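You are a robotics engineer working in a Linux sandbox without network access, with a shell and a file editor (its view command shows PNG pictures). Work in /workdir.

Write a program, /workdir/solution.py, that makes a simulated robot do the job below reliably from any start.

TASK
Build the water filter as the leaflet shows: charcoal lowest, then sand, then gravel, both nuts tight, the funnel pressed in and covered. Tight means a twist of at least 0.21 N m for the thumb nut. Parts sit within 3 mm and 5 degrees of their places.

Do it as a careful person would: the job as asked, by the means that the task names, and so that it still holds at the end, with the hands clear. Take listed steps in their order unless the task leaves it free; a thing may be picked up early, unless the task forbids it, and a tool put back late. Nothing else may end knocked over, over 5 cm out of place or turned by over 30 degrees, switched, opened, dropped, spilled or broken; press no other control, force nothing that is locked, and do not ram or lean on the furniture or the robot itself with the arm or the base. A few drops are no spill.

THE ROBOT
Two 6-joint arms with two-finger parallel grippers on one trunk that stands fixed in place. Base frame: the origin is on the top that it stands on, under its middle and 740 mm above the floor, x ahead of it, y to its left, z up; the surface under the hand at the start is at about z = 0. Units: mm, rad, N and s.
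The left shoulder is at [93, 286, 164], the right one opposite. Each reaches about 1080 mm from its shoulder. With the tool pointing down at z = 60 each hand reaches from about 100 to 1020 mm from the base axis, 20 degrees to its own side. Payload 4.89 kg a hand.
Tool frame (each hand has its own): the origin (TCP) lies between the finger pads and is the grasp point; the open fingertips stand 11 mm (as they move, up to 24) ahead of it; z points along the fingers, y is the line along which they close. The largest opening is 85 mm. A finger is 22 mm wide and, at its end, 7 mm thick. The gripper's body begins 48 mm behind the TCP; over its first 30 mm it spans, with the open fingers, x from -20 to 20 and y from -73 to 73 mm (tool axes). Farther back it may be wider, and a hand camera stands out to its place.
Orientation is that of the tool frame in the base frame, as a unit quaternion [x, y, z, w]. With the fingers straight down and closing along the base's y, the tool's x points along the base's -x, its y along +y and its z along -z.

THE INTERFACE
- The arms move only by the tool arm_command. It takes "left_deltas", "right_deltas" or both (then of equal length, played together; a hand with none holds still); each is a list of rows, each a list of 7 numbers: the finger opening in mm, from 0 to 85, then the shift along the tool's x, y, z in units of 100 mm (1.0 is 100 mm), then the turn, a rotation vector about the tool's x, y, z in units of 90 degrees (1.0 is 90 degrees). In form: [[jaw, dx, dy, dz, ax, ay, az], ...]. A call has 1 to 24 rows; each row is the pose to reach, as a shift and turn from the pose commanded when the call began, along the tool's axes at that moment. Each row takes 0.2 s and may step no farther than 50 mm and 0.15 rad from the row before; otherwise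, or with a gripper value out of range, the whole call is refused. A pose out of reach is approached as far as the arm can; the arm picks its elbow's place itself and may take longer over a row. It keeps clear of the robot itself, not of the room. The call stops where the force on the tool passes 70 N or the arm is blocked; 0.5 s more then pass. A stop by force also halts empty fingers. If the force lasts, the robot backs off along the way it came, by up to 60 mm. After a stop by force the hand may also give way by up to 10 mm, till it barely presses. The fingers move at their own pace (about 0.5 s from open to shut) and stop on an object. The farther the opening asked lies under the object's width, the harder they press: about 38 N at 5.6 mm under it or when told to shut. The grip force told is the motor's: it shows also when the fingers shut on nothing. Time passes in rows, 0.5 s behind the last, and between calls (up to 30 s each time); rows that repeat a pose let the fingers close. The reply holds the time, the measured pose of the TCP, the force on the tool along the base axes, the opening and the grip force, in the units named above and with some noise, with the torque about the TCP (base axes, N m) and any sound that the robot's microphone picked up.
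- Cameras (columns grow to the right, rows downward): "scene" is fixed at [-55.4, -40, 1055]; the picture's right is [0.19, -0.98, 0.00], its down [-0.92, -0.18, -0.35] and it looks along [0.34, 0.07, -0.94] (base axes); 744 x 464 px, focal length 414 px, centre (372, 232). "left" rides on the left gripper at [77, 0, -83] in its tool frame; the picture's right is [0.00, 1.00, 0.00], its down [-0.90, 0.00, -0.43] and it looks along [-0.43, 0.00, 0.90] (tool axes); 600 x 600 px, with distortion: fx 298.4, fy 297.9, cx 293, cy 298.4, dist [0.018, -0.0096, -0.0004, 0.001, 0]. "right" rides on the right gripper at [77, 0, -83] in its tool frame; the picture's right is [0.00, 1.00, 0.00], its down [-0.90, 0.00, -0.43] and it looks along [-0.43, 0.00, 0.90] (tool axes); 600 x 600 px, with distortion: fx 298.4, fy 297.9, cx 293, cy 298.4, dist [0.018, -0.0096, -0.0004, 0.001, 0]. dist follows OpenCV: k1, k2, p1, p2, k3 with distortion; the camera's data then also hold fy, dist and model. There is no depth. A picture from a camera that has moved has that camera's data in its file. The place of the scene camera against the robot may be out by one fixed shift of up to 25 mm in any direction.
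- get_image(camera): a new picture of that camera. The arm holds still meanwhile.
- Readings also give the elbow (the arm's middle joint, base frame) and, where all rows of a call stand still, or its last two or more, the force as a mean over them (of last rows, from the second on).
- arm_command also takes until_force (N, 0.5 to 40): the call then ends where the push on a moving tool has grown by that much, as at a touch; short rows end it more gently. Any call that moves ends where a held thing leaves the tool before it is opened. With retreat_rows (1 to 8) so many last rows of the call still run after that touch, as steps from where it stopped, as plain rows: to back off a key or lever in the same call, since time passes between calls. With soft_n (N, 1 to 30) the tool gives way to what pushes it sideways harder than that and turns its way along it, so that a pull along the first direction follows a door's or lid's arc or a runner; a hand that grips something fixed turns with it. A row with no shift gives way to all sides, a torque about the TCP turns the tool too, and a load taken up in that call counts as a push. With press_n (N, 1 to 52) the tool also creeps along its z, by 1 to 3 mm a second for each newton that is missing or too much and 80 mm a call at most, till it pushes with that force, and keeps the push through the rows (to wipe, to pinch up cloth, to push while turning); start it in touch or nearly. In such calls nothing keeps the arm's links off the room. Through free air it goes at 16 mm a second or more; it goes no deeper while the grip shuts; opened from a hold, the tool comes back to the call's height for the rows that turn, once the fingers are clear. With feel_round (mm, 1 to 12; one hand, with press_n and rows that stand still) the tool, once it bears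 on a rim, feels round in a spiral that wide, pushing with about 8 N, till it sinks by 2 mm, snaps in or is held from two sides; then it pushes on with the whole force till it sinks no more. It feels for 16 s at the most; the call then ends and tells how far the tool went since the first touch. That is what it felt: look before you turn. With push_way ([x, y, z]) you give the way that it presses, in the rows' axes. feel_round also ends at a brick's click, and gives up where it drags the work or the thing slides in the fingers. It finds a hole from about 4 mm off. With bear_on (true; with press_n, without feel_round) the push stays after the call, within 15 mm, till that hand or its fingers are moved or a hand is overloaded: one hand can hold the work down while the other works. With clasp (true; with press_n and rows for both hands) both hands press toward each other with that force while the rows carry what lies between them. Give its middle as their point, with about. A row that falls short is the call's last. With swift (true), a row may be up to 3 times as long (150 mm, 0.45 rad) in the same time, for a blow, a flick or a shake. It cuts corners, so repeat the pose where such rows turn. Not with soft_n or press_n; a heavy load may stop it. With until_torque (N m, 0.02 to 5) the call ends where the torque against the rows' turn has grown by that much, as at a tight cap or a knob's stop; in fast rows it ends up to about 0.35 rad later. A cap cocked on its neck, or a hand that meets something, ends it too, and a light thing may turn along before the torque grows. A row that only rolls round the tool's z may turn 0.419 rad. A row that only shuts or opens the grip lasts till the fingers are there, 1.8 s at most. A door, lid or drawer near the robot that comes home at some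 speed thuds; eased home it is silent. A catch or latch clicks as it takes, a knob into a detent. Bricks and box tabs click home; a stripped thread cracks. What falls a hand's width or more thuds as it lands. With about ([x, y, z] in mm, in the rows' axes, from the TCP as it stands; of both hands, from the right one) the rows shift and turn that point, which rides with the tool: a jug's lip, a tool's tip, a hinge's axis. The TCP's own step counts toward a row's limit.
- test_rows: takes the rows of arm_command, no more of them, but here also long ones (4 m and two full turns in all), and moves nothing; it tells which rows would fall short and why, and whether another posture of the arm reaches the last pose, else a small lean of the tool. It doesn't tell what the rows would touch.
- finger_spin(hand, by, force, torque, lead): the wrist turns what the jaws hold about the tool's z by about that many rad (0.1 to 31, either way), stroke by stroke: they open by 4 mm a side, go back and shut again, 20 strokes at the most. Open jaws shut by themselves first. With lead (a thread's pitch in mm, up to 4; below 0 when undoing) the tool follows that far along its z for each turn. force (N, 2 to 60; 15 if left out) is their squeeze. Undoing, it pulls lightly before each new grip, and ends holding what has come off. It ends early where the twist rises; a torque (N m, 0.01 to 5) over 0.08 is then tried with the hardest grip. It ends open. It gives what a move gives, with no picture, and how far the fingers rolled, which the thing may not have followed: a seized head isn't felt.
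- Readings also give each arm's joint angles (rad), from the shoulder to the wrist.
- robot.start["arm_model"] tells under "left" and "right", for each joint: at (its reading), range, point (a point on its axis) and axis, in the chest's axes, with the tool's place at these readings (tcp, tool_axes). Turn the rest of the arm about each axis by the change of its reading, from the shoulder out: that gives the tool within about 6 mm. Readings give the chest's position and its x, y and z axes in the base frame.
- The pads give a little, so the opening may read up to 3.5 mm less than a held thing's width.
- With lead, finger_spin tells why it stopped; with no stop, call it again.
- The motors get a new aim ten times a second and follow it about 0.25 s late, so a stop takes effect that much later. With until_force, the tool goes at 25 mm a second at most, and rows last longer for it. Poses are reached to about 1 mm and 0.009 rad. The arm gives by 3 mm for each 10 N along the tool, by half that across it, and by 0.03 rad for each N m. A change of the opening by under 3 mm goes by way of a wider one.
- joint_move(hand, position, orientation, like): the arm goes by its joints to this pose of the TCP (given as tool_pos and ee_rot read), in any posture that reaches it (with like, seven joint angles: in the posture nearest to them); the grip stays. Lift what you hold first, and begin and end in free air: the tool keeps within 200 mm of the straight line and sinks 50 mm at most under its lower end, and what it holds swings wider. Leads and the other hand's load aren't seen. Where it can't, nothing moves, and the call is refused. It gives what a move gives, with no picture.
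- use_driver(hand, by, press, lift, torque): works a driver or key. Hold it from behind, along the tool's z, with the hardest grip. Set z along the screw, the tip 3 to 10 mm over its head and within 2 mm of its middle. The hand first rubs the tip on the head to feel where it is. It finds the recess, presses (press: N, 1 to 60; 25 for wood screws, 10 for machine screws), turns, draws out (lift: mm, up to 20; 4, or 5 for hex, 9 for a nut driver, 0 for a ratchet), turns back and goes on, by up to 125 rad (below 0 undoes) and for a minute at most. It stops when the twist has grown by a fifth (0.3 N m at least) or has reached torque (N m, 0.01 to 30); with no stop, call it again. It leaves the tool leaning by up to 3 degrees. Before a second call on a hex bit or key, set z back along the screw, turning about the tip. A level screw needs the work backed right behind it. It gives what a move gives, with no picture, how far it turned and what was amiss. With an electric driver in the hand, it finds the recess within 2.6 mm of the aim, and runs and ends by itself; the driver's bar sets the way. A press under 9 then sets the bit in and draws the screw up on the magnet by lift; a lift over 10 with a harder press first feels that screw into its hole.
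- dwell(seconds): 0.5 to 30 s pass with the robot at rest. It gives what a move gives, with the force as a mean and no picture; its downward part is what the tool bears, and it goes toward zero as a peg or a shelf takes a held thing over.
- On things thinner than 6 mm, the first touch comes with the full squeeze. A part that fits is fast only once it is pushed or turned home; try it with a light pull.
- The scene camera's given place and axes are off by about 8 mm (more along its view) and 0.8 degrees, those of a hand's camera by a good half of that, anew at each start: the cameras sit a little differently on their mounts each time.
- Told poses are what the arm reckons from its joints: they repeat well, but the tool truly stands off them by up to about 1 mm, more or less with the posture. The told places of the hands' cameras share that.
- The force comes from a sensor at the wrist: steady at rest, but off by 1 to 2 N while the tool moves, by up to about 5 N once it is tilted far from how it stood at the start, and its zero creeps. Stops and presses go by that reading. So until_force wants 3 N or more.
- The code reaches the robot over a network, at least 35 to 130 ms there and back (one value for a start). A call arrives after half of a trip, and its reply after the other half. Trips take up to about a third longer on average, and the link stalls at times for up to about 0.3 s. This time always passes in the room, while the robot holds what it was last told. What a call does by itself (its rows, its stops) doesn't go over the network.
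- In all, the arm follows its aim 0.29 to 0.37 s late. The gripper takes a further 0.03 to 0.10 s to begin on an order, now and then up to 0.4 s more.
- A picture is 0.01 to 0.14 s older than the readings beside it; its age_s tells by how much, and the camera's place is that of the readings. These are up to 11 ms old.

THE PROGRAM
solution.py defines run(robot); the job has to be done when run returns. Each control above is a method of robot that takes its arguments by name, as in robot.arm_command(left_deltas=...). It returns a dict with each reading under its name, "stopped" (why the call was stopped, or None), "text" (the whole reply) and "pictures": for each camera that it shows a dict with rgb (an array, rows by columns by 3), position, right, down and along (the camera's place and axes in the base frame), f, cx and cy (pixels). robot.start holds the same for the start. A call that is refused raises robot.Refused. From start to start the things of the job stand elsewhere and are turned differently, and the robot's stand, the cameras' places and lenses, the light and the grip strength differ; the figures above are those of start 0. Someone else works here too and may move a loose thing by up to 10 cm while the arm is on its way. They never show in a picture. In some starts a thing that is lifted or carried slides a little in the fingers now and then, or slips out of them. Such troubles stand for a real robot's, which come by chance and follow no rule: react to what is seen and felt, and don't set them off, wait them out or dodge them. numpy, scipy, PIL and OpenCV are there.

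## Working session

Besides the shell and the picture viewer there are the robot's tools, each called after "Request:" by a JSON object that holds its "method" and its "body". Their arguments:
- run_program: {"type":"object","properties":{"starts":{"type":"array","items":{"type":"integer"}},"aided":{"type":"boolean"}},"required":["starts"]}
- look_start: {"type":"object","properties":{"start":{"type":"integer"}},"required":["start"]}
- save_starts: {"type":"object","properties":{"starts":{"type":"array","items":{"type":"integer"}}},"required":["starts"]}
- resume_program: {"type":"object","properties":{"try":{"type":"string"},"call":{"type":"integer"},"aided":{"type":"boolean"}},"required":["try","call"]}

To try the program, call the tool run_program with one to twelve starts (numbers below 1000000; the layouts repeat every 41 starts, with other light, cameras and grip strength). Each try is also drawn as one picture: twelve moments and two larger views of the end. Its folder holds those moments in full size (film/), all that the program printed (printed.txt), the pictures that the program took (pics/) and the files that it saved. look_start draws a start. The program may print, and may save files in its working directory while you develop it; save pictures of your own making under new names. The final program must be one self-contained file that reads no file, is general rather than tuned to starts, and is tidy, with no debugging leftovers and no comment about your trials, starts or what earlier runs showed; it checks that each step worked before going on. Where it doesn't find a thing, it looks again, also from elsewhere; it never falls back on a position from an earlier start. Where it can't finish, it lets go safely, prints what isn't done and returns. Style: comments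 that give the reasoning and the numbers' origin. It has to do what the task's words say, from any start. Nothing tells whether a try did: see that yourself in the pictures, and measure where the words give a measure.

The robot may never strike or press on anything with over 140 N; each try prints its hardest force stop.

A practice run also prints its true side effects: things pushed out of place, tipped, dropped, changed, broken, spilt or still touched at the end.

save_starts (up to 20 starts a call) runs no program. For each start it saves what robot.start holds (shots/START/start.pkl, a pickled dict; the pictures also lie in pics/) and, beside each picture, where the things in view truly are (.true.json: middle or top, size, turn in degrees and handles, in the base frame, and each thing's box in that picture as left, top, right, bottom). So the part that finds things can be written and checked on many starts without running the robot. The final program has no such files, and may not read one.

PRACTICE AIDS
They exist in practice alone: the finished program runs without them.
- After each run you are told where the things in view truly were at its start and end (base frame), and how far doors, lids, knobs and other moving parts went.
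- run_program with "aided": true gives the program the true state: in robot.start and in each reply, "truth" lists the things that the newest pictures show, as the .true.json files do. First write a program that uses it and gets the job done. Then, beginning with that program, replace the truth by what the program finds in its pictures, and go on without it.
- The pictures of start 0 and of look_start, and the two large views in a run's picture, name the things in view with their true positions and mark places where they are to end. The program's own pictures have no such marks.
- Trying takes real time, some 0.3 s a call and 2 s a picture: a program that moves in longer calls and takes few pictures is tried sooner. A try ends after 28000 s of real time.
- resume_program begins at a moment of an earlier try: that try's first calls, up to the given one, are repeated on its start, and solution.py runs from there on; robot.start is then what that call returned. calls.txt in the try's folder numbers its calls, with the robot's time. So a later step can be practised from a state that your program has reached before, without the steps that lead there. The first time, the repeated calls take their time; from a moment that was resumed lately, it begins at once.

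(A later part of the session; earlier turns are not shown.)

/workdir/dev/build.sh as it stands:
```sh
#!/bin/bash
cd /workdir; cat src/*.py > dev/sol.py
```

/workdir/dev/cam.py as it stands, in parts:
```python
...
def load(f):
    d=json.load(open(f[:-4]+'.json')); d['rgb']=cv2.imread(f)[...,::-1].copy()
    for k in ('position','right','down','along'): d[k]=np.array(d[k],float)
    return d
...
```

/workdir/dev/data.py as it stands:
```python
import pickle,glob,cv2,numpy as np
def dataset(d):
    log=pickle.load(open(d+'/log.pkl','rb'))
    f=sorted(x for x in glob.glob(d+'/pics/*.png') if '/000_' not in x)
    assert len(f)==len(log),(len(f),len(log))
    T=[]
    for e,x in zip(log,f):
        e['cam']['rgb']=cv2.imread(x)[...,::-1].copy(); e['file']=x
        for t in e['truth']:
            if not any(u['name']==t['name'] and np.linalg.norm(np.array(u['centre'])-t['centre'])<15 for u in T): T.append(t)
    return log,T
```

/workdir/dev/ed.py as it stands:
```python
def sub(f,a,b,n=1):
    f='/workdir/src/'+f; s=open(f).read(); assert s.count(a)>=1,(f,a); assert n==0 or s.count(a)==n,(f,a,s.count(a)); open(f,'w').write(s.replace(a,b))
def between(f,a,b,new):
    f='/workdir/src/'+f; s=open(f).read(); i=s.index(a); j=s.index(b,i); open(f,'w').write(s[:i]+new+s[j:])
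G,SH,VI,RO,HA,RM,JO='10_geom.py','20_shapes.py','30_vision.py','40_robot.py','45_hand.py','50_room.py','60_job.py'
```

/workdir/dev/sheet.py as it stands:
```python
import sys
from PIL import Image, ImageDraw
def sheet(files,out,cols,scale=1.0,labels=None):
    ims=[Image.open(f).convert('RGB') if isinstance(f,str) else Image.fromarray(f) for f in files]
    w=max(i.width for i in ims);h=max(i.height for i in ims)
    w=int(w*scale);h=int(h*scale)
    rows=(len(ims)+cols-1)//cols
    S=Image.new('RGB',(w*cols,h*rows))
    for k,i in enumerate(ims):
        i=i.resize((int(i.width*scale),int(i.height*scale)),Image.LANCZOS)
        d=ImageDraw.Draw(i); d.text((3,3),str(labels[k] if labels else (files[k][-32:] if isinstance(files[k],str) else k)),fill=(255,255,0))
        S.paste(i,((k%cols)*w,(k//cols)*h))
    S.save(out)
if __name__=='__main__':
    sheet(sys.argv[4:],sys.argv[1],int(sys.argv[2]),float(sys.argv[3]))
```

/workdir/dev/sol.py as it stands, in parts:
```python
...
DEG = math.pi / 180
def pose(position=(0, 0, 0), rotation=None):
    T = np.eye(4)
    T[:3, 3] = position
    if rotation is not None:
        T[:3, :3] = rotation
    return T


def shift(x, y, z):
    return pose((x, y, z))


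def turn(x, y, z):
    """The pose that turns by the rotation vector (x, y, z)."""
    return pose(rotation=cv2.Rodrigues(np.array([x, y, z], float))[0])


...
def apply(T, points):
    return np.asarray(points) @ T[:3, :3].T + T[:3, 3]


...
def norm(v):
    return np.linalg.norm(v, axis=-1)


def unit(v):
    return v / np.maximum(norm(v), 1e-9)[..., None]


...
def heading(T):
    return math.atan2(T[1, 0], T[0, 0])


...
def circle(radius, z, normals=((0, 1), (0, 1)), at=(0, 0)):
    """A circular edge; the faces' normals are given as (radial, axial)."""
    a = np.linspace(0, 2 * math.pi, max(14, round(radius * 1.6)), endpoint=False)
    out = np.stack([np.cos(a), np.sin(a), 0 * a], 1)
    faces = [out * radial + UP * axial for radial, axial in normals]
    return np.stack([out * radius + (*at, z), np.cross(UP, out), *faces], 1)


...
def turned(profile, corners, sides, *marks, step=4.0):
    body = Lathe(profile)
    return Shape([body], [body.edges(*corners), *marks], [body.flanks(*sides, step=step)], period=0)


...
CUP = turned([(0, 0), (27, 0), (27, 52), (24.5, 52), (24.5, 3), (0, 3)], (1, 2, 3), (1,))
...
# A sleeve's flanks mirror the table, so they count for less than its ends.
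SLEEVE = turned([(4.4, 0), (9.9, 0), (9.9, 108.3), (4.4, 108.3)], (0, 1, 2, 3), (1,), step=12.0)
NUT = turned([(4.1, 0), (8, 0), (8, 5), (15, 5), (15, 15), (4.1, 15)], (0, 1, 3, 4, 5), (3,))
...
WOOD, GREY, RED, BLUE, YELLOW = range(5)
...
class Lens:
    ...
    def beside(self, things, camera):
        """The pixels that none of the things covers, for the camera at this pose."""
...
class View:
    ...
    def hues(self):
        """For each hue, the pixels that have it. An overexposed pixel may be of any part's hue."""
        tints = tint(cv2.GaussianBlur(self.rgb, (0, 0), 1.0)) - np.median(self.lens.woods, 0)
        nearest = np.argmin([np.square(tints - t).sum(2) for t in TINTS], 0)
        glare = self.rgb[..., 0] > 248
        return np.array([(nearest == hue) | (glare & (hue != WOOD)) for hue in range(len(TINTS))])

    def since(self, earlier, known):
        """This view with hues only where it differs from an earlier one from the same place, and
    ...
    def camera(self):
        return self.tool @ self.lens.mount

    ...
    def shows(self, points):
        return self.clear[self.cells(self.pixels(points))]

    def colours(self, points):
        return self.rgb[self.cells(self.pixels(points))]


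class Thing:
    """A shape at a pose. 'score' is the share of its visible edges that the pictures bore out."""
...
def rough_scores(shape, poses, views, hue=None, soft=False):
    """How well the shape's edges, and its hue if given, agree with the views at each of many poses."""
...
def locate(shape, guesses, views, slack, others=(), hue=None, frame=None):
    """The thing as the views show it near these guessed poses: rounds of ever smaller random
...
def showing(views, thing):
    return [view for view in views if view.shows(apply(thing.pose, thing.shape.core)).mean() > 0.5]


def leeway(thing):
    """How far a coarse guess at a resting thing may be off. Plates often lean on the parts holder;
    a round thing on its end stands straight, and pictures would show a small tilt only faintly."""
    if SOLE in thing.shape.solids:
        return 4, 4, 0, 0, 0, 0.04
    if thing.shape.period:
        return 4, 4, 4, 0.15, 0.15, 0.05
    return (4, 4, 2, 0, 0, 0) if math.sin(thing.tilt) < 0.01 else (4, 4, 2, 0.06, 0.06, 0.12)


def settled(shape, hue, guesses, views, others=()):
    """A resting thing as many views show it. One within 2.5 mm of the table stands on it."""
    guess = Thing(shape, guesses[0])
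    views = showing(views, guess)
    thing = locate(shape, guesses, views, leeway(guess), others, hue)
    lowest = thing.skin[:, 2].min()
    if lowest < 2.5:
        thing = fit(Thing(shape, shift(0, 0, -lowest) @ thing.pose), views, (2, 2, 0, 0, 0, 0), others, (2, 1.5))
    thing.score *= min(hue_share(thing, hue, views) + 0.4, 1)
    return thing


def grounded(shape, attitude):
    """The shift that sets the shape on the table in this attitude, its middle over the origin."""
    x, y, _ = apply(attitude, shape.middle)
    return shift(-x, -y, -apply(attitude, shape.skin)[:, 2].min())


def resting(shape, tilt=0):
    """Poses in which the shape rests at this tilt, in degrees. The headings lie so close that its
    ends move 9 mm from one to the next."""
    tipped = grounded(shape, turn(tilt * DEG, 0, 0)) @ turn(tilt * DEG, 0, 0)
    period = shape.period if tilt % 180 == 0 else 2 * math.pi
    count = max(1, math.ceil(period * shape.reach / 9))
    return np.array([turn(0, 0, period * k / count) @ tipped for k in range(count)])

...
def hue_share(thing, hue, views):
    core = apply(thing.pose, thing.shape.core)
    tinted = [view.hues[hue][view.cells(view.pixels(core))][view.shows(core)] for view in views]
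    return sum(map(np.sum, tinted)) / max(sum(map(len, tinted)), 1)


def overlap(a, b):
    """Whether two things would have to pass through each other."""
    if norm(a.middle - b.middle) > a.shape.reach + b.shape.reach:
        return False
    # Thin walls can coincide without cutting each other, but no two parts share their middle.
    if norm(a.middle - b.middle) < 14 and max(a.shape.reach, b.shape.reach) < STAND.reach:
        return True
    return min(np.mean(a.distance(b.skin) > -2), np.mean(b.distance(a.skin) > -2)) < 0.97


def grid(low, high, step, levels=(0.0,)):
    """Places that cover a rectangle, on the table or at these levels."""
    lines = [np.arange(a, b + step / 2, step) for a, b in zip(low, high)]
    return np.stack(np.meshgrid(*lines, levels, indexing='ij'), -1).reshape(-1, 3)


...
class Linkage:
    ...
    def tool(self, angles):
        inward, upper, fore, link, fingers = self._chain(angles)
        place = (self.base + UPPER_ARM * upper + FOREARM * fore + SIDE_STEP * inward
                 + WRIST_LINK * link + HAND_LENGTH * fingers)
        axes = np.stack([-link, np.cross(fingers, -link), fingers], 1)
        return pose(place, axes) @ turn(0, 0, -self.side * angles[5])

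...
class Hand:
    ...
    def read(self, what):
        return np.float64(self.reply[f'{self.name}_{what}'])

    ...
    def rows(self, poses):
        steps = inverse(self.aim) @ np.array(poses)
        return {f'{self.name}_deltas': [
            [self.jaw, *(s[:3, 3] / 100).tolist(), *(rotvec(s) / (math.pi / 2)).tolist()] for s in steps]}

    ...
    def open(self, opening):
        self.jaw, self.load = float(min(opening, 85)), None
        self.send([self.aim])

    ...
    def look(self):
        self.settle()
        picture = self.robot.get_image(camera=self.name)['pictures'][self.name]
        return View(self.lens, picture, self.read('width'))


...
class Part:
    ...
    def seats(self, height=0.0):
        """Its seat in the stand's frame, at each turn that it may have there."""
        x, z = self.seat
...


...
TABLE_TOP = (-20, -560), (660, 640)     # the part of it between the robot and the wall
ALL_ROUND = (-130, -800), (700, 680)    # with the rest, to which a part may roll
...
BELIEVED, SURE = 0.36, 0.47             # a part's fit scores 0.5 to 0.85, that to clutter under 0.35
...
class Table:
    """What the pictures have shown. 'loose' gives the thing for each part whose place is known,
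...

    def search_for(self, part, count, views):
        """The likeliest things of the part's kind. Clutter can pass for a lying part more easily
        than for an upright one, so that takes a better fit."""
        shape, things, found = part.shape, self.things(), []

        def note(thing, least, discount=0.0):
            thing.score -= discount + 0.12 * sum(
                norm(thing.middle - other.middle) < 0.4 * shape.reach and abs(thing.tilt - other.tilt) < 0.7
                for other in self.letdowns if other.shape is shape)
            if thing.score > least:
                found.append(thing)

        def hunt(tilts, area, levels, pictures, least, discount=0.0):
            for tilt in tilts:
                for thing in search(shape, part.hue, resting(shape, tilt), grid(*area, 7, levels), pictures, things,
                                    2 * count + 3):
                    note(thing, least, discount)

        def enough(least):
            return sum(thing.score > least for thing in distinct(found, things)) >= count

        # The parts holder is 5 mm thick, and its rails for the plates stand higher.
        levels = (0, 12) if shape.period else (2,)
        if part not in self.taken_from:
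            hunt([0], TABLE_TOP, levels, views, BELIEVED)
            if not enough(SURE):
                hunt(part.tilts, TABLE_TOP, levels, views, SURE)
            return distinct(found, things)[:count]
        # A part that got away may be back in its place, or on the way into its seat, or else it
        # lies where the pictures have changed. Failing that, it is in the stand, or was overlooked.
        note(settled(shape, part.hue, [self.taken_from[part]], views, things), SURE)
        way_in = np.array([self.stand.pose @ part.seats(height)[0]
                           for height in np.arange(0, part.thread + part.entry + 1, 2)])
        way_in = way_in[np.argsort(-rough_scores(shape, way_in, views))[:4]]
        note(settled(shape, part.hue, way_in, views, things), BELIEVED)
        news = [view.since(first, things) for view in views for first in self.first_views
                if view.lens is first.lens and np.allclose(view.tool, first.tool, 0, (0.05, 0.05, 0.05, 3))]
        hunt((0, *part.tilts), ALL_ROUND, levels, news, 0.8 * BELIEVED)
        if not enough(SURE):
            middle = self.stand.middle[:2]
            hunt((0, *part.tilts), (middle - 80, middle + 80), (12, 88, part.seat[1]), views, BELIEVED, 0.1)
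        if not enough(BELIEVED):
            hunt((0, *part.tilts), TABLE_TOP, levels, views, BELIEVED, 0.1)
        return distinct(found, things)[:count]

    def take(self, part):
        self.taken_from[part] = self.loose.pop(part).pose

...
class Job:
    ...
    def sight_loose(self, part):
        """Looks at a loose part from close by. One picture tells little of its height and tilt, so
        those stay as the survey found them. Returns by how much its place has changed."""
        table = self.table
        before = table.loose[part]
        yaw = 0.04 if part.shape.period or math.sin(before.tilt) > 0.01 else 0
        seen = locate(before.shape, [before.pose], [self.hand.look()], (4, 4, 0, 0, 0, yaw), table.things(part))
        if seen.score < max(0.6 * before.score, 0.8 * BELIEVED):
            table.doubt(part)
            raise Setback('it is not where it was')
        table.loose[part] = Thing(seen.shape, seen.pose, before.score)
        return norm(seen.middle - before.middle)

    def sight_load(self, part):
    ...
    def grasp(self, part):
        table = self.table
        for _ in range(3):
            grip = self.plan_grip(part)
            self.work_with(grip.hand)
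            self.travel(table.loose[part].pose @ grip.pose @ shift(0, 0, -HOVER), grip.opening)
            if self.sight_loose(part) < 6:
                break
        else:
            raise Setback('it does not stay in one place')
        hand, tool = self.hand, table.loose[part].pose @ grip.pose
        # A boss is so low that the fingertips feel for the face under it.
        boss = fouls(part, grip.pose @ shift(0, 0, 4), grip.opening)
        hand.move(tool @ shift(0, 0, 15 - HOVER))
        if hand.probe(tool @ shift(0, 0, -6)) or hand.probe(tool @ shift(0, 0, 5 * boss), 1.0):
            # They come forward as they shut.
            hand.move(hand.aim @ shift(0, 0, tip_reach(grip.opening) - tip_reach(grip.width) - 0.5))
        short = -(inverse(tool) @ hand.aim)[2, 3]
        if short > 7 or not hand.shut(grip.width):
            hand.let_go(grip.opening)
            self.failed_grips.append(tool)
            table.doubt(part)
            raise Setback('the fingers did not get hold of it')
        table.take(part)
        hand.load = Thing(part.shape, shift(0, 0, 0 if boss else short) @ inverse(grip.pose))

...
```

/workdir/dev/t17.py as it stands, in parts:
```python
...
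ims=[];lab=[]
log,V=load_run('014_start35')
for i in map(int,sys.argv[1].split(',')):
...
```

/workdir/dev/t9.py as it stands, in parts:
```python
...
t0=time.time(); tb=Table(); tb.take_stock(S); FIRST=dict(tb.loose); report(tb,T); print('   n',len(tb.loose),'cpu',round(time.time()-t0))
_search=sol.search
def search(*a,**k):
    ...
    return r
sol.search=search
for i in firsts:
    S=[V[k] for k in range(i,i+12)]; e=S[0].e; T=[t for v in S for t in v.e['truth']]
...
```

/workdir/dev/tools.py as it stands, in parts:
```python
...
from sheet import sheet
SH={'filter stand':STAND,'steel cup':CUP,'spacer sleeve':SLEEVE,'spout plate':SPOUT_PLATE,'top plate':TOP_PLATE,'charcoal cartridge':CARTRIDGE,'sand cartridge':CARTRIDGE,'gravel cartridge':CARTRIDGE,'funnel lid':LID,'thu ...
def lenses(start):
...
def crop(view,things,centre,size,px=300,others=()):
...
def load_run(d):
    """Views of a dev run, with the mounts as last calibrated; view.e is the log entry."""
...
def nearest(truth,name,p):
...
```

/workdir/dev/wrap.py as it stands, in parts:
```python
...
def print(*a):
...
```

View /workdir/view/a.png

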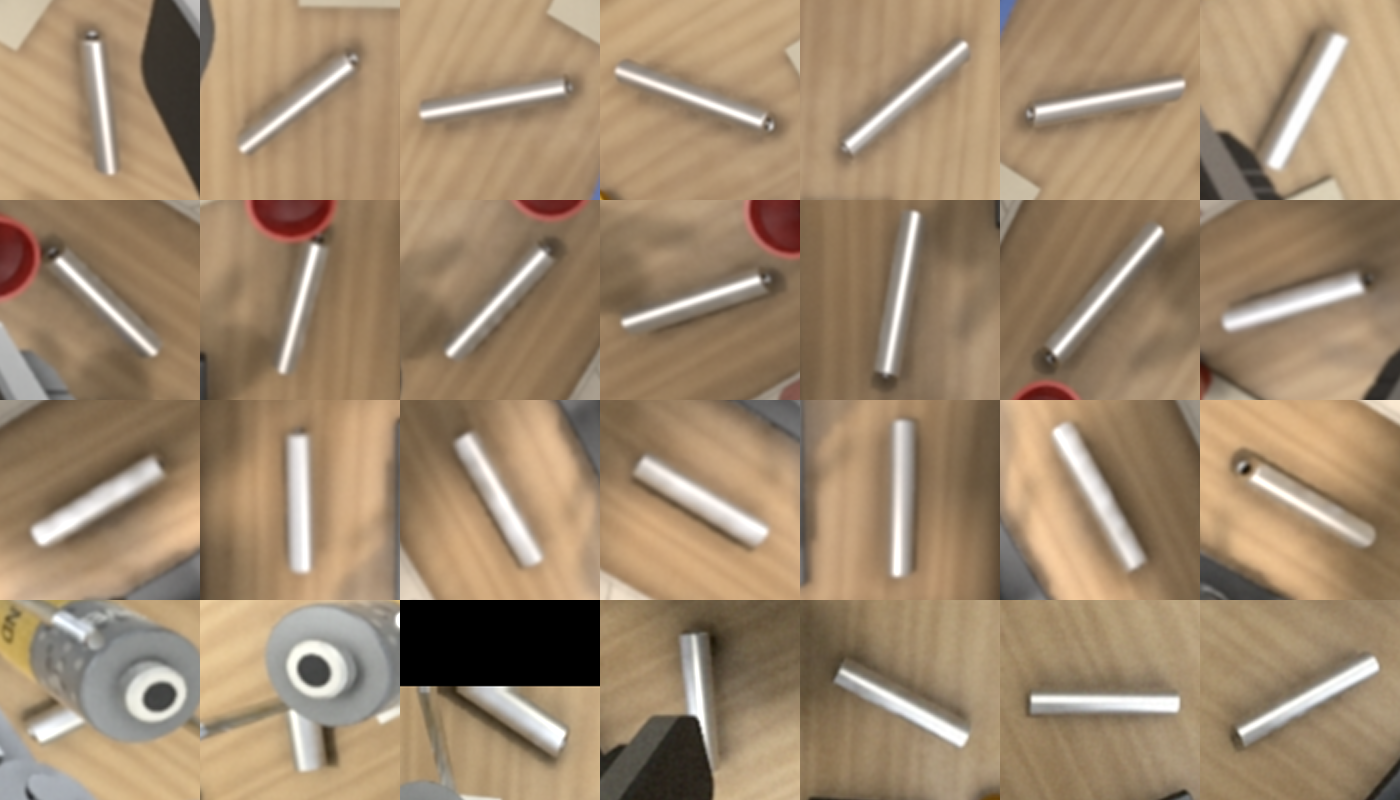

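```bash
cd /workdir/dev; cat > t23.py <<'E'
from tools import *
np.set_printoptions(precision=1,suppress=True,linewidth=200)
for run,a in (('013_start0',61),('014_start23',40),('014_start23',53),('014_start3',51)):
    log,V=load_run(run); S=[V[i] for i in range(a,a+12)]
    T=[t for v in S for t in v.e['truth'] if t['name']=='spacer sleeve' and t['tilt']>80]; t=T[0]
    out=[]
    for r in (6,7,8,8.5,9,9.9):
        sh=turned([(4.4,0),(r,0),(r,108.3),(4.4,108.3)],(1,2),(1,),step=4.0)
        R=resting(sh,90); P=np.array([pose(np.array(t['centre'])*(1,1,0)+(0,0,9-r))@p for p in R])
        vs=showing(S,Thing(sh,P[0])); P=P[np.argsort(-rough_scores(sh,P,vs,GREY,soft=True))[:1]]
        f=locate(sh,P,vs,(3,3,0,0,0,0.06),(),GREY)
        out.append(f"r{r}: {f.score:.2f} h{hue_share(f,GREY,vs):.2f} {f.middle-t['centre']}")
    print(run,len(vs),' | '.join(out))
E
python3 t23.py; grep -h "shut" ../runs/014_start{0,2,3,23}/log.txt | awk '$3>15 && $3<22'
```

```text
013_start0 10 r6: 0.41 h0.98 [-3.3  2.  -0.2] | r7: 0.41 h0.96 [-3.1  1.9 -0.2] | r8: 0.32 h0.98 [-2.   0.3 -0.2] | r8.5: 0.42 h0.98 [-1.2 -0.8 -0.2] | r9: 0.50 h0.97 [-1.3 -0.6 -0.2] | r9.9: 0.40 h0.97 [-1.3 -0.3 -0. ]
014_start23 12 r6: 0.29 h0.99 [-1.8  0.8 -0.2] | r7: 0.42 h1.00 [ 2.3 -1.6 -0.2] | r8: 0.51 h1.00 [ 1.2 -1.  -0.2] | r8.5: 0.49 h1.00 [ 1.1 -1.  -0.2] | r9: 0.45 h1.00 [ 0.8 -0.9 -0.2] | r9.9: 0.39 h1.00 [-0.2 -0.8  0. ]
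014_start23 9 r6: 0.49 h0.97 [ 1.7 -0.4 -0.2] | r7: 0.66 h0.97 [ 1.7 -0.7 -0.2] | r8: 0.62 h0.96 [ 1.5 -0.7 -0.2] | r8.5: 0.53 h0.95 [ 1.3 -0.7 -0.2] | r9: 0.41 h0.96 [ 0.4 -1.  -0.2] | r9.9: 0.39 h1.00 [-0.8 -1.3  0. ]
014_start3 7 r6: 0.62 h1.00 [-0.3  3.7 -0.2] | r7: 0.48 h0.99 [ 0.1  4.4 -0.2] | r8: 0.45 h1.00 [-1.4  1.4 -0.2] | r8.5: 0.49 h1.00 [-1.5  0.9 -0.2] | r9: 0.51 h0.99 [-1.5  0.6 -0.2] | r9.9: 0.43 h0.99 [-1.8 -0.1  0. ]
 370.8      shut 19.9 37.2 [399.9 251.4 109.2] F [-0.4 -1.4 -1.1]
 453.0      shut 18.9 37.1 [399.9 301.6 109.8] F [ 0.1 -1.2  1.6]
1043.3      shut 16.1 37.7 [ 272.9 -236.9   35.7] F [-0.1 -0.2  0.5]
1088.2      shut 16.1 37.7 [218.7  29.   35.4] F [-0.1  0.4  0.8]
 396.1      shut 20.0 21.1 [467.9 261.6 108.5] F [-0.9 -0.4  0.9]
 460.2      shut 20.0 20.6 [464.  313.4 108.4] F [0.2 0.  0.7]
1299.6      shut 16.1 20.8 [ 406.5 -255.9   35.3] F [1.3 0.2 1. ]
 593.0      shut 18.2 40.4 [396.5 318.9 107.5] F [-0.2  0.   1.4]
 774.8      shut 18.2 40.0 [311.4 -92.9  26.8] F [ 1.7 -0.4  3.1]
 380.1      shut 19.6 30.8 [295.4 290.6 109.8] F [-0.5 -0.4  1. ]
 439.7      shut 19.6 30.7 [315.7 248.4 110. ] F [-0.3 -0.8  1.1]
 618.2      shut 18.8 30.8 [339.   32.2  30.1] F [ 2.8 -0.6  1.4]
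```

```bash
cd /workdir/dev; cat > t24.py <<'E'
from tools import *
log,V=load_run('014_start23'); ims=[]
for i in (53,54,57,58,60,63):
    v=V[i]; h=v.hues; col=np.array([(160,110,60),(200,200,200),(255,0,0),(0,0,255),(255,255,0)],np.uint8)
    ims.append(np.vstack([cv2.resize(v.rgb.astype(np.uint8),(320,320),interpolation=cv2.INTER_AREA),cv2.resize(col[h.argmax(0)],(320,320),interpolation=cv2.INTER_AREA)]))
cv2.imwrite('/workdir/view/a.png',np.hstack(ims)[...,::-1])
E
python3 t24.py
```

```text
(no output)
```

View /workdir/view/a.png

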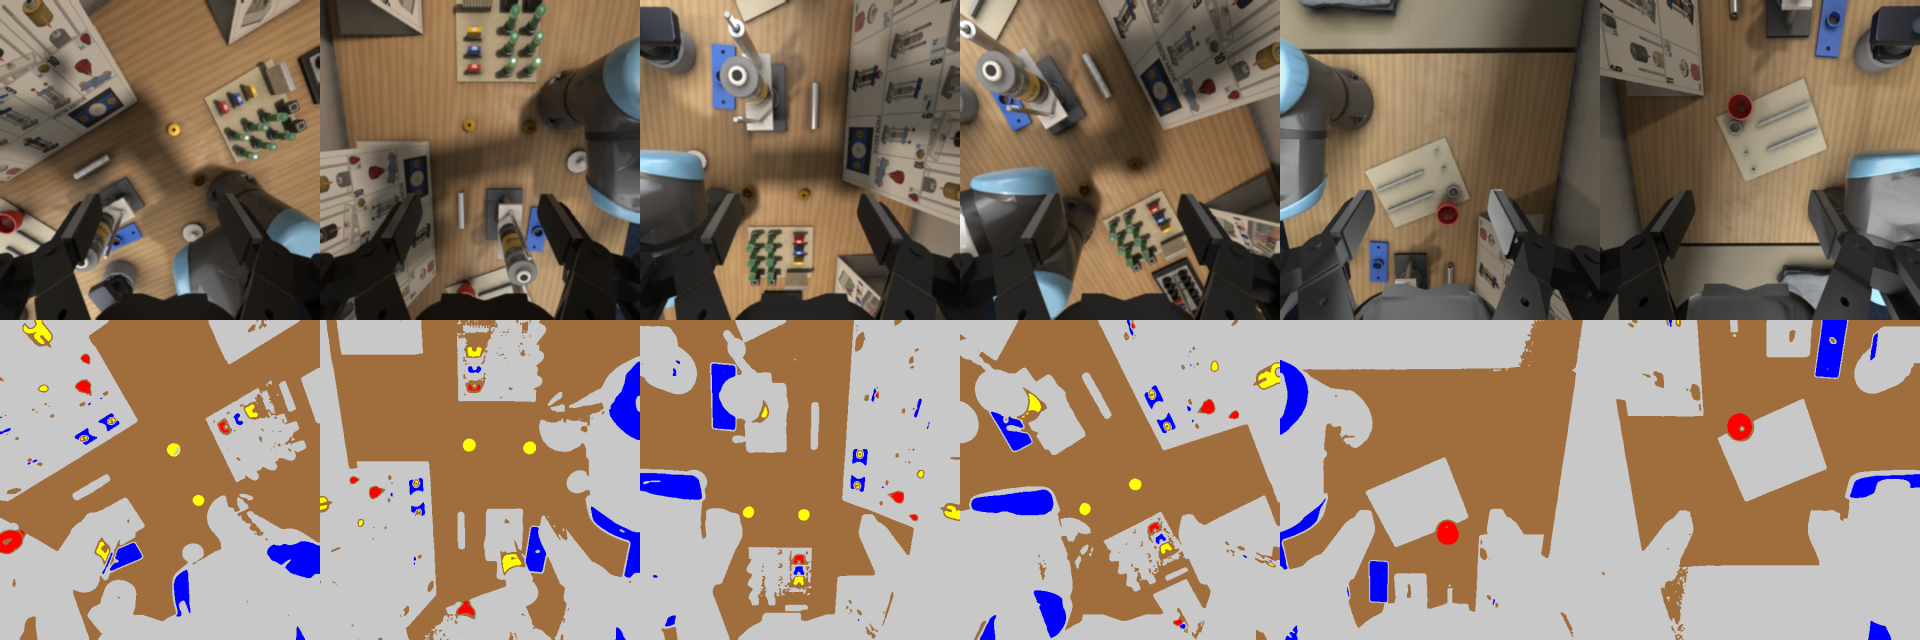

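```bash
cd /workdir/dev; cat > t25.py <<'E'
from tools import *
np.set_printoptions(precision=2,suppress=True,linewidth=200)
disc=np.concatenate([circle(r,0)[:,0] for r in (6,13,20)])
def uneven(th,views,z,sign):
    out=[]
    for v in views:
        pts=apply(th.pose,disc+(0,0,z)); eye=unit(v.camera[:3,3]-pts.mean(0))
        if eye@th.pose[:3,2]*sign>0.35 and v.shows(pts).all():
            l=np.log(v.colours(pts).mean(1)+10); out.append(np.subtract(*np.percentile(l,(85,15))))
    return np.array(out)
jobs=[(os.path.basename(d),0) for d in sorted(glob.glob('/workdir/runs/014_*'))]+[('014_start35',a) for a in (13,41,54,68)]
for run,a in jobs:
    log,V=load_run(run); S=[V[i] for i in range(a,a+12)]
    t=[t for v in S for t in v.e['truth'] if t['name']=='steel cup'][0]
    R=resting(CUP,90 if t['tilt']==90 else 0); P=np.array([pose(np.array(t['centre'])*(1,1,0))@p for p in R])
    vs=showing(S,Thing(CUP,P[0])); P=P[np.argsort(-rough_scores(CUP,P,vs,GREY,soft=True))[:1]]
    f=settled(CUP,GREY,P,vs)
    print(run,a,t['tilt'],f"{f.score:.2f}",'top',uneven(f,vs,52,1),'foot',uneven(f,vs,0,-1))
E
python3 t25.py
```

```text
014_start0 0 0 0.48 top [0.39 0.37 0.35 0.43 0.36] foot []
014_start16 0 0 0.64 top [0.3  0.32 1.05 0.72 1.28 0.89] foot []
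014_start18 0 0 0.54 top [0.29 0.33 0.26 0.36 0.74 0.37 0.93 0.61] foot []
014_start2 0 0 0.71 top [0.28 0.32 0.31 0.4  0.47 0.24 0.5  0.27] foot []
014_start21 0 0 0.73 top [0.3  0.41 0.41 0.98 0.35 1.09 0.73] foot []
014_start23 0 0 0.60 top [0.17 0.18 0.19 0.28 0.4  0.48 0.33 0.27] foot []
014_start25 0 0 0.70 top [0.94 1.05 1.15 0.6  1.3  0.8 ] foot []
014_start28 0 0 0.77 top [0.31 0.3  0.28 0.2  0.3 ] foot []
014_start3 0 0 0.68 top [0.31 0.34 0.34 0.39 0.31 0.18] foot []
014_start34 0 0 0.59 top [0.22 0.19 0.28 0.26 0.27 0.32 0.25] foot []
014_start35 0 0 0.57 top [0.31 0.52 0.37 0.44 0.43] foot []
014_start7 0 0 0.60 top [0.36 0.48 0.23 0.58 0.36] foot []
014_start35 13 90 0.36 top [0.18] foot []
014_start35 41 180 0.49 top [0.11 0.07 0.16 0.11 0.12] foot []
014_start35 54 90 0.50 top [0.07 0.09 0.06 0.05] foot []
014_start35 68 180 0.48 top [0.25 0.11 0.06 0.13 0.09 0.1 ] foot []
```

```bash
cd /workdir/dev; python3 - <<'E'
import json,glob,collections
Z=collections.defaultdict(collections.Counter)
for s in range(40):
    seen=set()
    for f in glob.glob(f'/workdir/shots/{s}/pics/*.true.json'):
        d=json.load(open(f)); d=d if isinstance(d,list) else d.get('things',d)
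        for t in d:
            k=(t['name'],tuple(t.get('centre',())))
            if k in seen or 'foot_top_z' not in t: continue
            seen.add(k); Z[t['name']][(round(t['centre'][2]),round(t.get('tilt',0)))]+=1
for n,c in Z.items():
    if n in ('thumb nut','steel cup','funnel','funnel lid','sand cartridge','spacer sleeve','spout plate','top plate'): print(n,sorted(c.items()))
E
cat > t26.py <<'E'
from tools import *
exec(open('t25.py').read().split('jobs=')[0])
for d in sorted(glob.glob('/workdir/runs/014_*')):
    log,V=load_run(d)
    for i,e in enumerate(log):
        if e['tag']=='grasp:cup' and 'cup' in e['loose']:
            th=Thing(CUP,e['loose']['cup']); t=nearest(e['truth'],'cup',th.middle); print(os.path.basename(d),i,t and t['tilt'],round(th.tilt/DEG),uneven(th,[V[i]],52,1),uneven(th,[V[i]],0,-1))
E
python3 t26.py
```

```text
steel cup [((26, 0), 40)]
spacer sleeve [((59, 0), 80)]
spout plate [((12, 0), 22), ((12, 7), 2), ((12, 21), 1), ((13, 12), 1), ((13, 22), 1), ((15, 15), 1), ((17, 0), 1), ((17, 4), 1), ((17, 5), 1), ((17, 10), 1), ((17, 25), 1), ((18, 12), 2), ((18, 29), 1), ((19, 12), 1), ((20, 0), 1), ((20, 2), 1)]
top plate [((10, 0), 10), ((12, 5), 1), ((12, 6), 1), ((13, 3), 2), ((13, 6), 1), ((15, 0), 1), ((18, 20), 1), ((19, 7), 2), ((19, 12), 1), ((19, 23), 1), ((20, 9), 3), ((21, 9), 2), ((23, 17), 1), ((24, 11), 1), ((24, 12), 1), ((25, 12), 1), ((25, 15), 1), ((25, 17), 1), ((27, 0), 8)]
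sand cartridge [((22, 0), 40)]
funnel lid [((14, 0), 38)]
thumb nut [((8, 0), 76)]
funnel [((22, 61), 1), ((22, 62), 1), ((26, 0), 27), ((31, 0), 8), ((32, 5), 1)]
014_start0 12 0 0 [1.02] []
014_start16 12 0 0 [0.45] []
014_start18 12 0 0 [1.06] []
014_start2 12 0 0 [1.22] []
014_start21 12 0 0 [0.66] []
014_start23 12 0 0 [0.36] []
014_start25 12 0 0 [0.48] []
014_start28 12 0 0 [0.37] []
014_start3 12 0 0 [1.21] []
014_start34 12 0 0 [0.4] []
014_start35 12 0 0 [1.18] []
014_start35 25 90 87 [1.49] []
014_start35 38 90 90 [0.07] []
014_start35 39 90 90 [0.05] []
014_start35 40 180 0 [0.15] []
014_start35 53 180 180 [] []
014_start35 66 90 90 [] []
014_start35 67 180 0 [0.06] []
014_start35 80 180 180 [] []
014_start7 12 0 0 [1.17] []
```

```bash
cd /workdir/dev; python3 - <<'E'
from ed import *
sub(VI,"""    a round thing on its end stands straight, and pictures would show a small tilt only faintly.\"\"\"""",
"""    a round thing rests at the tilt that its shape sets, and pictures show a small change only faintly.\"\"\"""")
sub(VI,"return (4, 4, 2, 0, 0, 0) if math.sin(thing.tilt) < 0.01 else (4, 4, 2, 0.06, 0.06, 0.12)","return 4, 4, 2, 0, 0, 0.12 * math.sin(thing.tilt)")
sub(VI,"""    thing.score *= min(hue_share(thing, hue, views) + 0.4, 1)
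    return thing
""","""    thing.score *= min(hue_share(thing, hue, views) + 0.4, 1)
    return right_way_round(thing, views)


def right_way_round(thing, views):
    \"\"\"A cup's outline is the same from both ends. But across its flat foot the brightness varies by
    some 10 %, and across its mouth by 30 % or more.\"\"\"
    if thing.shape is not CUP:
        return thing
    height, votes = 2 * CUP.middle[2], 0
    for view, (z, way) in itertools.product(views, ((height, 1), (0, -1))):
        disc = apply(thing.pose, np.concatenate([circle(radius, z)[:, 0] for radius in (6, 13, 20)]))
        if way * unit(view.camera[:3, 3] - disc.mean(0)) @ thing.pose[:3, 2] > 0.3 and view.shows(disc).all():
            dark, bright = np.percentile(view.colours(disc).mean(1) + 10, (15, 85))
            votes += way if bright > 1.22 * dark else -way
    return Thing(CUP, thing.pose @ shift(0, 0, height) @ turn(math.pi, 0, 0), thing.score) if votes < 0 else thing
""")
sub(VI,"""def overlap(a, b):""","""def standing_out(thing, hue, views):
    \"\"\"By how much more the hue fills the thing's outline than a band round it, from -1 to 1.\"\"\"
    views, around = showing(views, thing), []
    for view in views:
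        outside = view.lens.beside([thing], view.camera)
        band = outside & view.clear & ~ndimage.binary_erosion(outside, iterations=5)
        around.extend(view.hues[hue][band])
    return hue_share(thing, hue, views) - np.mean(around or [1])


def overlap(a, b):""")
between(RM,"    def search_for(","    def take(self",'''    def search_for(self, part, count, views):
        """The likeliest things of the part's kind."""
        shape, found = part.shape, []
        things = self.things() + [Thing(other.shape, self.stand.pose @ other.seats()[0]) for other in self.seated
                                  if other.shape is shape]
        lost = part in self.taken_from

        def note(thing, pictures, least, discount=0.0):
            # A part that has fallen shows its edges less well, but it stands out from the table.
            discount -= 0.2 * standing_out(thing, part.hue, pictures) if lost else 0
            thing.score -= discount + 0.15 * sum(
                norm(thing.middle - other.middle) < 0.4 * shape.reach and abs(thing.tilt - other.tilt) < 0.7
                for other in self.letdowns if other.shape is shape)
            if thing.score > least:
                found.append(thing)

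        def hunt(tilts, area, levels, pictures, least, discount=0.0):
            for tilt in tilts:
                for thing in search(shape, part.hue, resting(shape, tilt), grid(*area, 7, levels), pictures, things,
                                    2 * count + 3):
                    note(thing, pictures, least, discount)

        def enough(least):
            return sum(thing.score > least for thing in distinct(found, things)) >= count

        # The parts holder is 5 mm thick, and its rails for the plates stand higher.
        levels = (0, 12) if shape.period else (2,)
        if not lost:
            # Clutter passes for a lying part more easily than for an upright one.
            hunt([0], TABLE_TOP, levels, views, BELIEVED)
            if not enough(SURE):
                hunt(part.tilts, TABLE_TOP, levels, views, SURE)
            return distinct(found, things)[:count]
        # A part that got away may be back in its place, or on the way into its seat, or else it
        # lies where the pictures have changed. Failing that, it is in the stand, or was overlooked.
        note(settled(shape, part.hue, [self.taken_from[part]], views, things), views, SURE)
        way_in = np.array([self.stand.pose @ part.seats(height)[0]
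                           for height in np.arange(0, part.thread + part.entry + 1, 2)])
        way_in = way_in[np.argsort(-rough_scores(shape, way_in, views))[:4]]
        note(settled(shape, part.hue, way_in, views, things), views, BELIEVED)
        news = [view.since(first, things) for view in views for first in self.first_views
                if view.lens is first.lens and np.allclose(view.tool, first.tool, 0, (0.05, 0.05, 0.05, 3))]
        hunt((0, *part.tilts), ALL_ROUND, levels, news, BELIEVED)
        if not enough(SURE):
            middle = self.stand.middle[:2]
            hunt((0, *part.tilts), (middle - 80, middle + 80), (12, 88, part.seat[1]), views, BELIEVED, 0.1)
        if not enough(BELIEVED):
            hunt((0, *part.tilts), TABLE_TOP, levels, views, BELIEVED, 0.1)
        return [Thing(shape, thing.pose, min(thing.score, SURE)) for thing in distinct(found, things)[:count]]

''')
sub(JO,'''        seen = locate(before.shape, [before.pose], [self.hand.look()], (4, 4, 0, 0, 0, yaw), table.things(part))
''','''        views = [self.hand.look()]
        seen = right_way_round(locate(part.shape, [before.pose], views, (4, 4, 0, 0, 0, yaw), table.things(part)), views)
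''')
sub(JO,'''those stay as the survey found them. Returns by how much its place has changed."""''','''those stay as the survey found them. Returns whether it lies about as it was thought to."""''')
sub(JO,"        return norm(seen.middle - before.middle)\n","        return norm(seen.middle - before.middle) < 6 and seen.pose[:3, 2] @ before.pose[:3, 2] > 0\n")
sub(JO,"if self.sight_loose(part) < 6:","if self.sight_loose(part):")
sub(SH,"SLEEVE = turned([(4.4, 0), (9.9, 0), (9.9, 108.3), (4.4, 108.3)], (0, 1, 2, 3), (1,), step=12.0)","SLEEVE = turned([(4.4, 0), (9.5, 0), (9.5, 108.3), (4.4, 108.3)], (0, 1, 2, 3), (1,), step=9.0)")
s=open('t9.py').read()
s=s[:s.index('_search=')]+'''_d=sol.distinct
def distinct(t,o=()):
    r=_d(t,o); sol.LAST=r; return r
sol.distinct=distinct
_sf=Table.search_for
def sf(self,part,count,views):
    r=_sf(self,part,count,views); print('      cands',part.name,[(round(float(t.score),2),t.middle.round().tolist(),round(t.tilt/DEG)) for t in sol.LAST[:4]]); return r
Table.search_for=sf
'''+s[s.index('for i in firsts'):]
open('t9.py','w').write(s)
E
./build.sh; (python3 t9.py 014_start23 2; python3 t9.py 014_start3 2 ) > /tmp/a.txt 2>&1 & (python3 t9.py 014_start35 4;  python3 t9.py 013_start0 3) > /tmp/b.txt 2>&1; wait; cat /tmp/a.txt /tmp/b.txt
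```

```text
014_start23 sand 0.70 t0; top plate 0.76 t0; funnel 0.71 t0; nut 0.66 t0; nut 0.38 ![ 156.6 -357.    11.5] err[ 1.6 -2.   3.5] tilt 0/0; charcoal 0.59 t0; gravel 0.60 t0; spout plate 0.77 t4; sleeve 0.58 t0; sleeve 0.54 t0; lid 0.51 t0; cup 0.60 t0
   n 12 cpu 61
      cands second sleeve [(0.55, [333.0, 20.0, 9.0], 90), (0.45, [271.0, 297.0, 9.0], 90), (0.39, [297.0, 235.0, 9.0], 90)]
  resurvey 40 [] cpu 15 n 12
014_start23 top plate 0.72 t0; funnel 0.70 t0; nut 0.66 t0; nut 0.37 ![ 157.5 -356.4   12.5] err[ 2.5 -1.4  4.5] tilt 0/0; lid 0.50 t0; sleeve 0.47 t90
      cands second sleeve [(0.58, [334.0, -127.0, 9.0], 90), (0.46, [271.0, 297.0, 9.0], 90), (0.41, [297.0, 235.0, 9.0], 90)]
  resurvey 53 ['second sleeve'] cpu 14 n 12
014_start23 sleeve 0.47 t90
014_start3 sand 0.61 t0; top plate 0.81 t6; funnel 0.74 t0; nut 0.75 t0; nut 0.69 t0; charcoal 0.75 t0; gravel 0.69 t0; spout plate 0.79 t7; sleeve 0.60 t0; sleeve 0.56 t0; lid 0.74 t0; cup 0.67 t0
   n 12 cpu 55
      cands spout plate [(1.03, [508.0, -297.0, 12.0], 0), (0.4, [319.0, -644.0, 18.0], 170), (0.37, [558.0, -302.0, 29.0], 161)]
  resurvey 19 ['spout plate'] cpu 17 n 12
014_start3 spout plate 0.47 t0
      cands first sleeve [(0.73, [299.0, -94.0, 9.0], 90), (0.45, [292.0, -705.0, 9.0], 90), (0.38, [393.0, 311.0, 9.0], 90)]
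  resurvey 51 [] cpu 9 n 12
014_start3 top plate 0.80 t6; funnel 0.73 t0; nut 0.74 t0; nut 0.69 ![ 309.  -233.9   11.6] err[0.  0.1 3.6] tilt 0/0; sleeve 0.54 t0; lid 0.74 t0; sleeve 0.47 t90
014_start35 sand 0.58 t0; top plate 0.76 t0; funnel 0.77 t0; nut 0.73 t0; nut 0.66 t0; charcoal 0.79 t0; gravel 0.68 t0; spout plate 0.77 t0; sleeve 0.59 t0; sleeve 0.56 t0; lid 0.67 t0; cup 0.57 t0
   n 12 cpu 53
      cands cup [(0.53, [237.0, -102.0, 27.0], 90)]
  resurvey 13 ['cup'] cpu 11 n 12
014_start35 cup 0.47 ![ 237.1 -102.    27. ] err[ 1.1 -7.  -0. ] tilt 90/90
      cands cup [(0.67, [370.0, -641.0, 28.0], 87), (0.51, [237.0, -102.0, 27.0], 90), (0.36, [233.0, -93.0, 39.0], 90)]
  resurvey 26 ['cup'] cpu 12 n 12
014_start35 cup 0.47 ![ 370.1 -641.    28.4] err[ 134.1 -546.     1.4] tilt 87/90
      cands cup [(0.73, [429.0, 79.0, 26.0], 180)]
  resurvey 41 ['cup'] cpu 13 n 12
014_start35 cup 0.47 t180
      cands cup [(0.7, [430.0, 67.0, 27.0], 90)]
  resurvey 54 ['cup'] cpu 14 n 12
014_start35 cup 0.47 t90
013_start0 sand 0.67 t0; top plate 0.80 t0; funnel 0.64 t62; nut 0.68 t0; nut 0.56 t0; charcoal 0.74 t0; gravel 0.57 t0; spout plate 0.77 t0; sleeve 0.65 t0; sleeve 0.57 t0; lid 0.70 t0; cup 0.51 t0
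   n 12 cpu 64
Traceback (most recent call last):
  File "/workdir/dev/t9.py", line 31, in <module>
    tb.taken_from={NAMED[n]:P for n,P in e['taken'].items()}
                                         ~^^^^^^^^^
KeyError: 'taken'
```

```bash
cd /workdir/dev; cat > t27.py <<'E'
from tools import *
log,V=load_run('014_start35'); rows=[]
for c in ((370,-641,28),(236,-96,27)):
  for a in (0,26):
    S=[V[i] for i in range(a,a+12)]; S.sort(key=lambda v:(v.e['hand'],*np.round(v.tool[:2,3]/10),round(heading(v.tool),1)))
    row=[crop(v,[],c,200,220) for v in S if v.shows(np.array([c],float))[0]][:7]
    row+= [np.zeros((220,220,3),np.uint8)]*(7-len(row)); rows.append(np.hstack(row))
cv2.imwrite('/workdir/view/a.png',np.vstack(rows)[...,::-1])
for a in (0,26): print({(t['name'],tuple(t['centre'])) for i in range(a,a+12) for t in log[i]['truth'] if t['centre'][1]<-450})
E
python3 t27.py
```

```text
set()
set()
```

View /workdir/view/a.png

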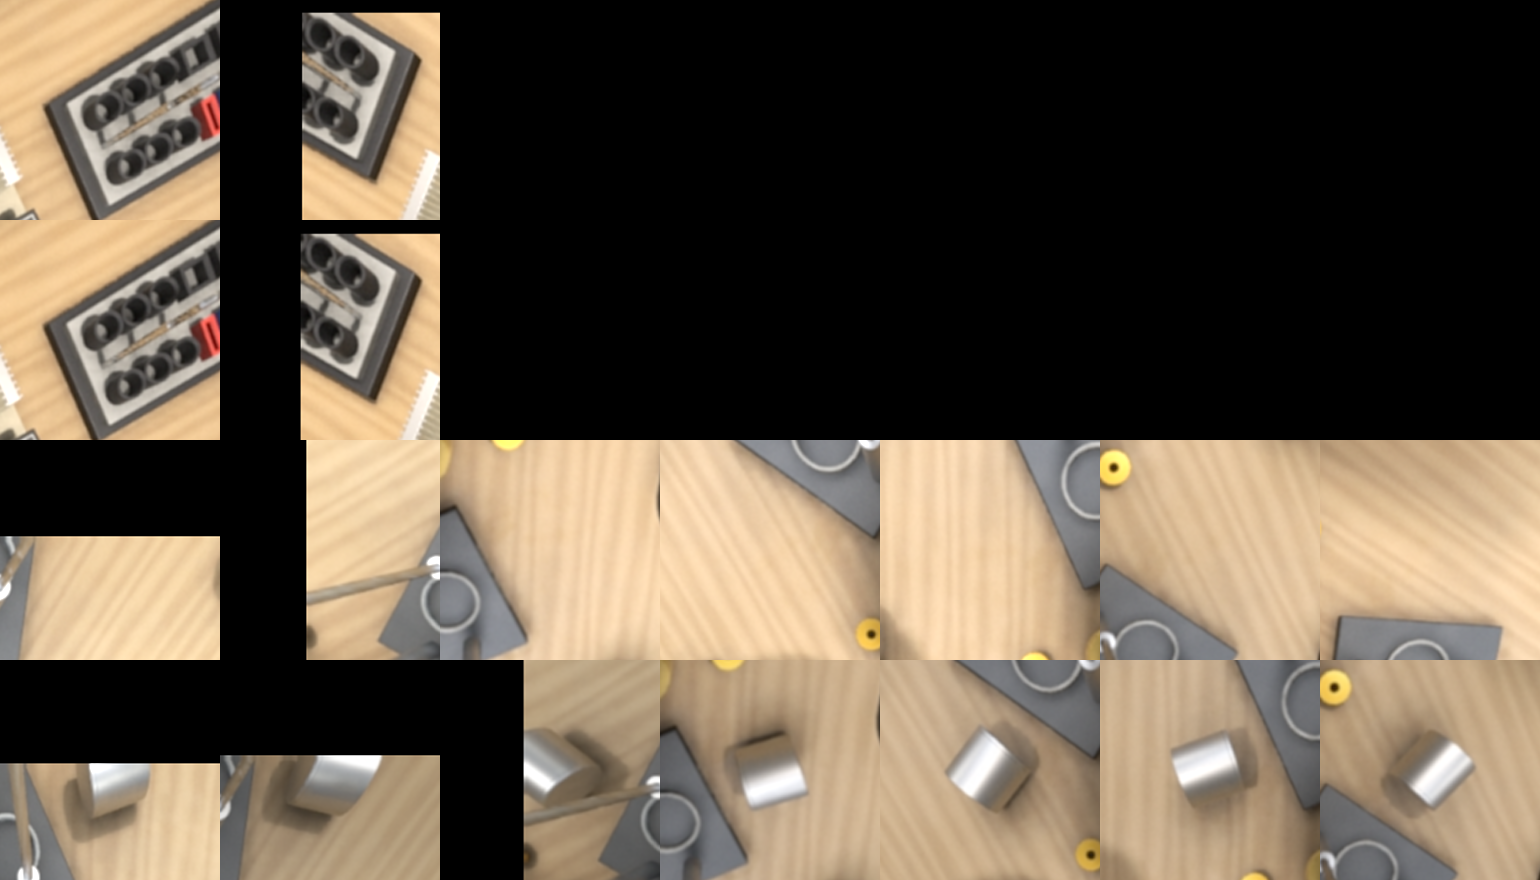

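```bash
cd /workdir/dev; python3 - <<'E'
from ed import *
between(RM,"        def note(thing, pictures","        def hunt(",'''        def note(thing, pictures, least, discount=0.0):
            # A part that has fallen shows its edges less well, but it stands out from the table.
            thing.score += 0.2 * standing_out(thing, part.hue, pictures) if lost else 0
            if thing.score > least:
                found.append(thing)
            thing.score -= discount + 0.15 * sum(
                norm(thing.middle - other.middle) < 0.4 * shape.reach and abs(thing.tilt - other.tilt) < 0.7
                for other in self.letdowns if other.shape is shape)

''')
sub(RM,"(12, 88, part.seat[1]), views, BELIEVED, 0.1)","(12, 88, part.seat[1]), views, SURE, 0.1)")
sub(RM,"hunt((0, *part.tilts), TABLE_TOP, levels, views, BELIEVED, 0.1)","hunt((0, *part.tilts), TABLE_TOP, levels, views, SURE, 0.1)")
sub(RM,"        if not enough(BELIEVED):\n","        if not enough(BELIEVED):\n")
sub(RM,"note(settled(shape, part.hue, [self.taken_from[part]], views, things), views, SURE)","note(settled(shape, part.hue, [self.taken_from[part]], views, things), views, BELIEVED)")
sub(RM,"return [Thing(shape, thing.pose, min(thing.score, SURE)) for thing","return [Thing(shape, thing.pose, BELIEVED) for thing")
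E
sed -n '/def search_for/,/def take(/p' ../src/50_room.py
```

```text
    def search_for(self, part, count, views):
        """The likeliest things of the part's kind."""
        shape, found = part.shape, []
        things = self.things() + [Thing(other.shape, self.stand.pose @ other.seats()[0]) for other in self.seated
                                  if other.shape is shape]
        lost = part in self.taken_from

        def note(thing, pictures, least, discount=0.0):
            # A part that has fallen shows its edges less well, but it stands out from the table.
            thing.score += 0.2 * standing_out(thing, part.hue, pictures) if lost else 0
            if thing.score > least:
                found.append(thing)
            thing.score -= discount + 0.15 * sum(
                norm(thing.middle - other.middle) < 0.4 * shape.reach and abs(thing.tilt - other.tilt) < 0.7
                for other in self.letdowns if other.shape is shape)

        def hunt(tilts, area, levels, pictures, least, discount=0.0):
            for tilt in tilts:
                for thing in search(shape, part.hue, resting(shape, tilt), grid(*area, 7, levels), pictures, things,
                                    2 * count + 3):
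                    note(thing, pictures, least, discount)

        def enough(least):
            return sum(thing.score > least for thing in distinct(found, things)) >= count

        # The parts holder is 5 mm thick, and its rails for the plates stand higher.
        levels = (0, 12) if shape.period else (2,)
        if not lost:
            # Clutter passes for a lying part more easily than for an upright one.
            hunt([0], TABLE_TOP, levels, views, BELIEVED)
            if not enough(SURE):
                hunt(part.tilts, TABLE_TOP, levels, views, SURE)
            return distinct(found, things)[:count]
        # A part that got away may be back in its place, or on the way into its seat, or else it
        # lies where the pictures have changed. Failing that, it is in the stand, or was overlooked.
        note(settled(shape, part.hue, [self.taken_from[part]], views, things), views, BELIEVED)
        way_in = np.array([self.stand.pose @ part.seats(height)[0]
                           for height in np.arange(0, part.thread + part.entry + 1, 2)])
        way_in = way_in[np.argsort(-rough_scores(shape, way_in, views))[:4]]
        note(settled(shape, part.hue, way_in, views, things), views, BELIEVED)
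        news = [view.since(first, things) for view in views for first in self.first_views
                if view.lens is first.lens and np.allclose(view.tool, first.tool, 0, (0.05, 0.05, 0.05, 3))]
        hunt((0, *part.tilts), ALL_ROUND, levels, news, BELIEVED)
        if not enough(SURE):
            middle = self.stand.middle[:2]
            hunt((0, *part.tilts), (middle - 80, middle + 80), (12, 88, part.seat[1]), views, SURE, 0.1)
        if not enough(BELIEVED):
            hunt((0, *part.tilts), TABLE_TOP, levels, views, SURE, 0.1)
        return [Thing(shape, thing.pose, BELIEVED) for thing in distinct(found, things)[:count]]

    def take(self, part):
```

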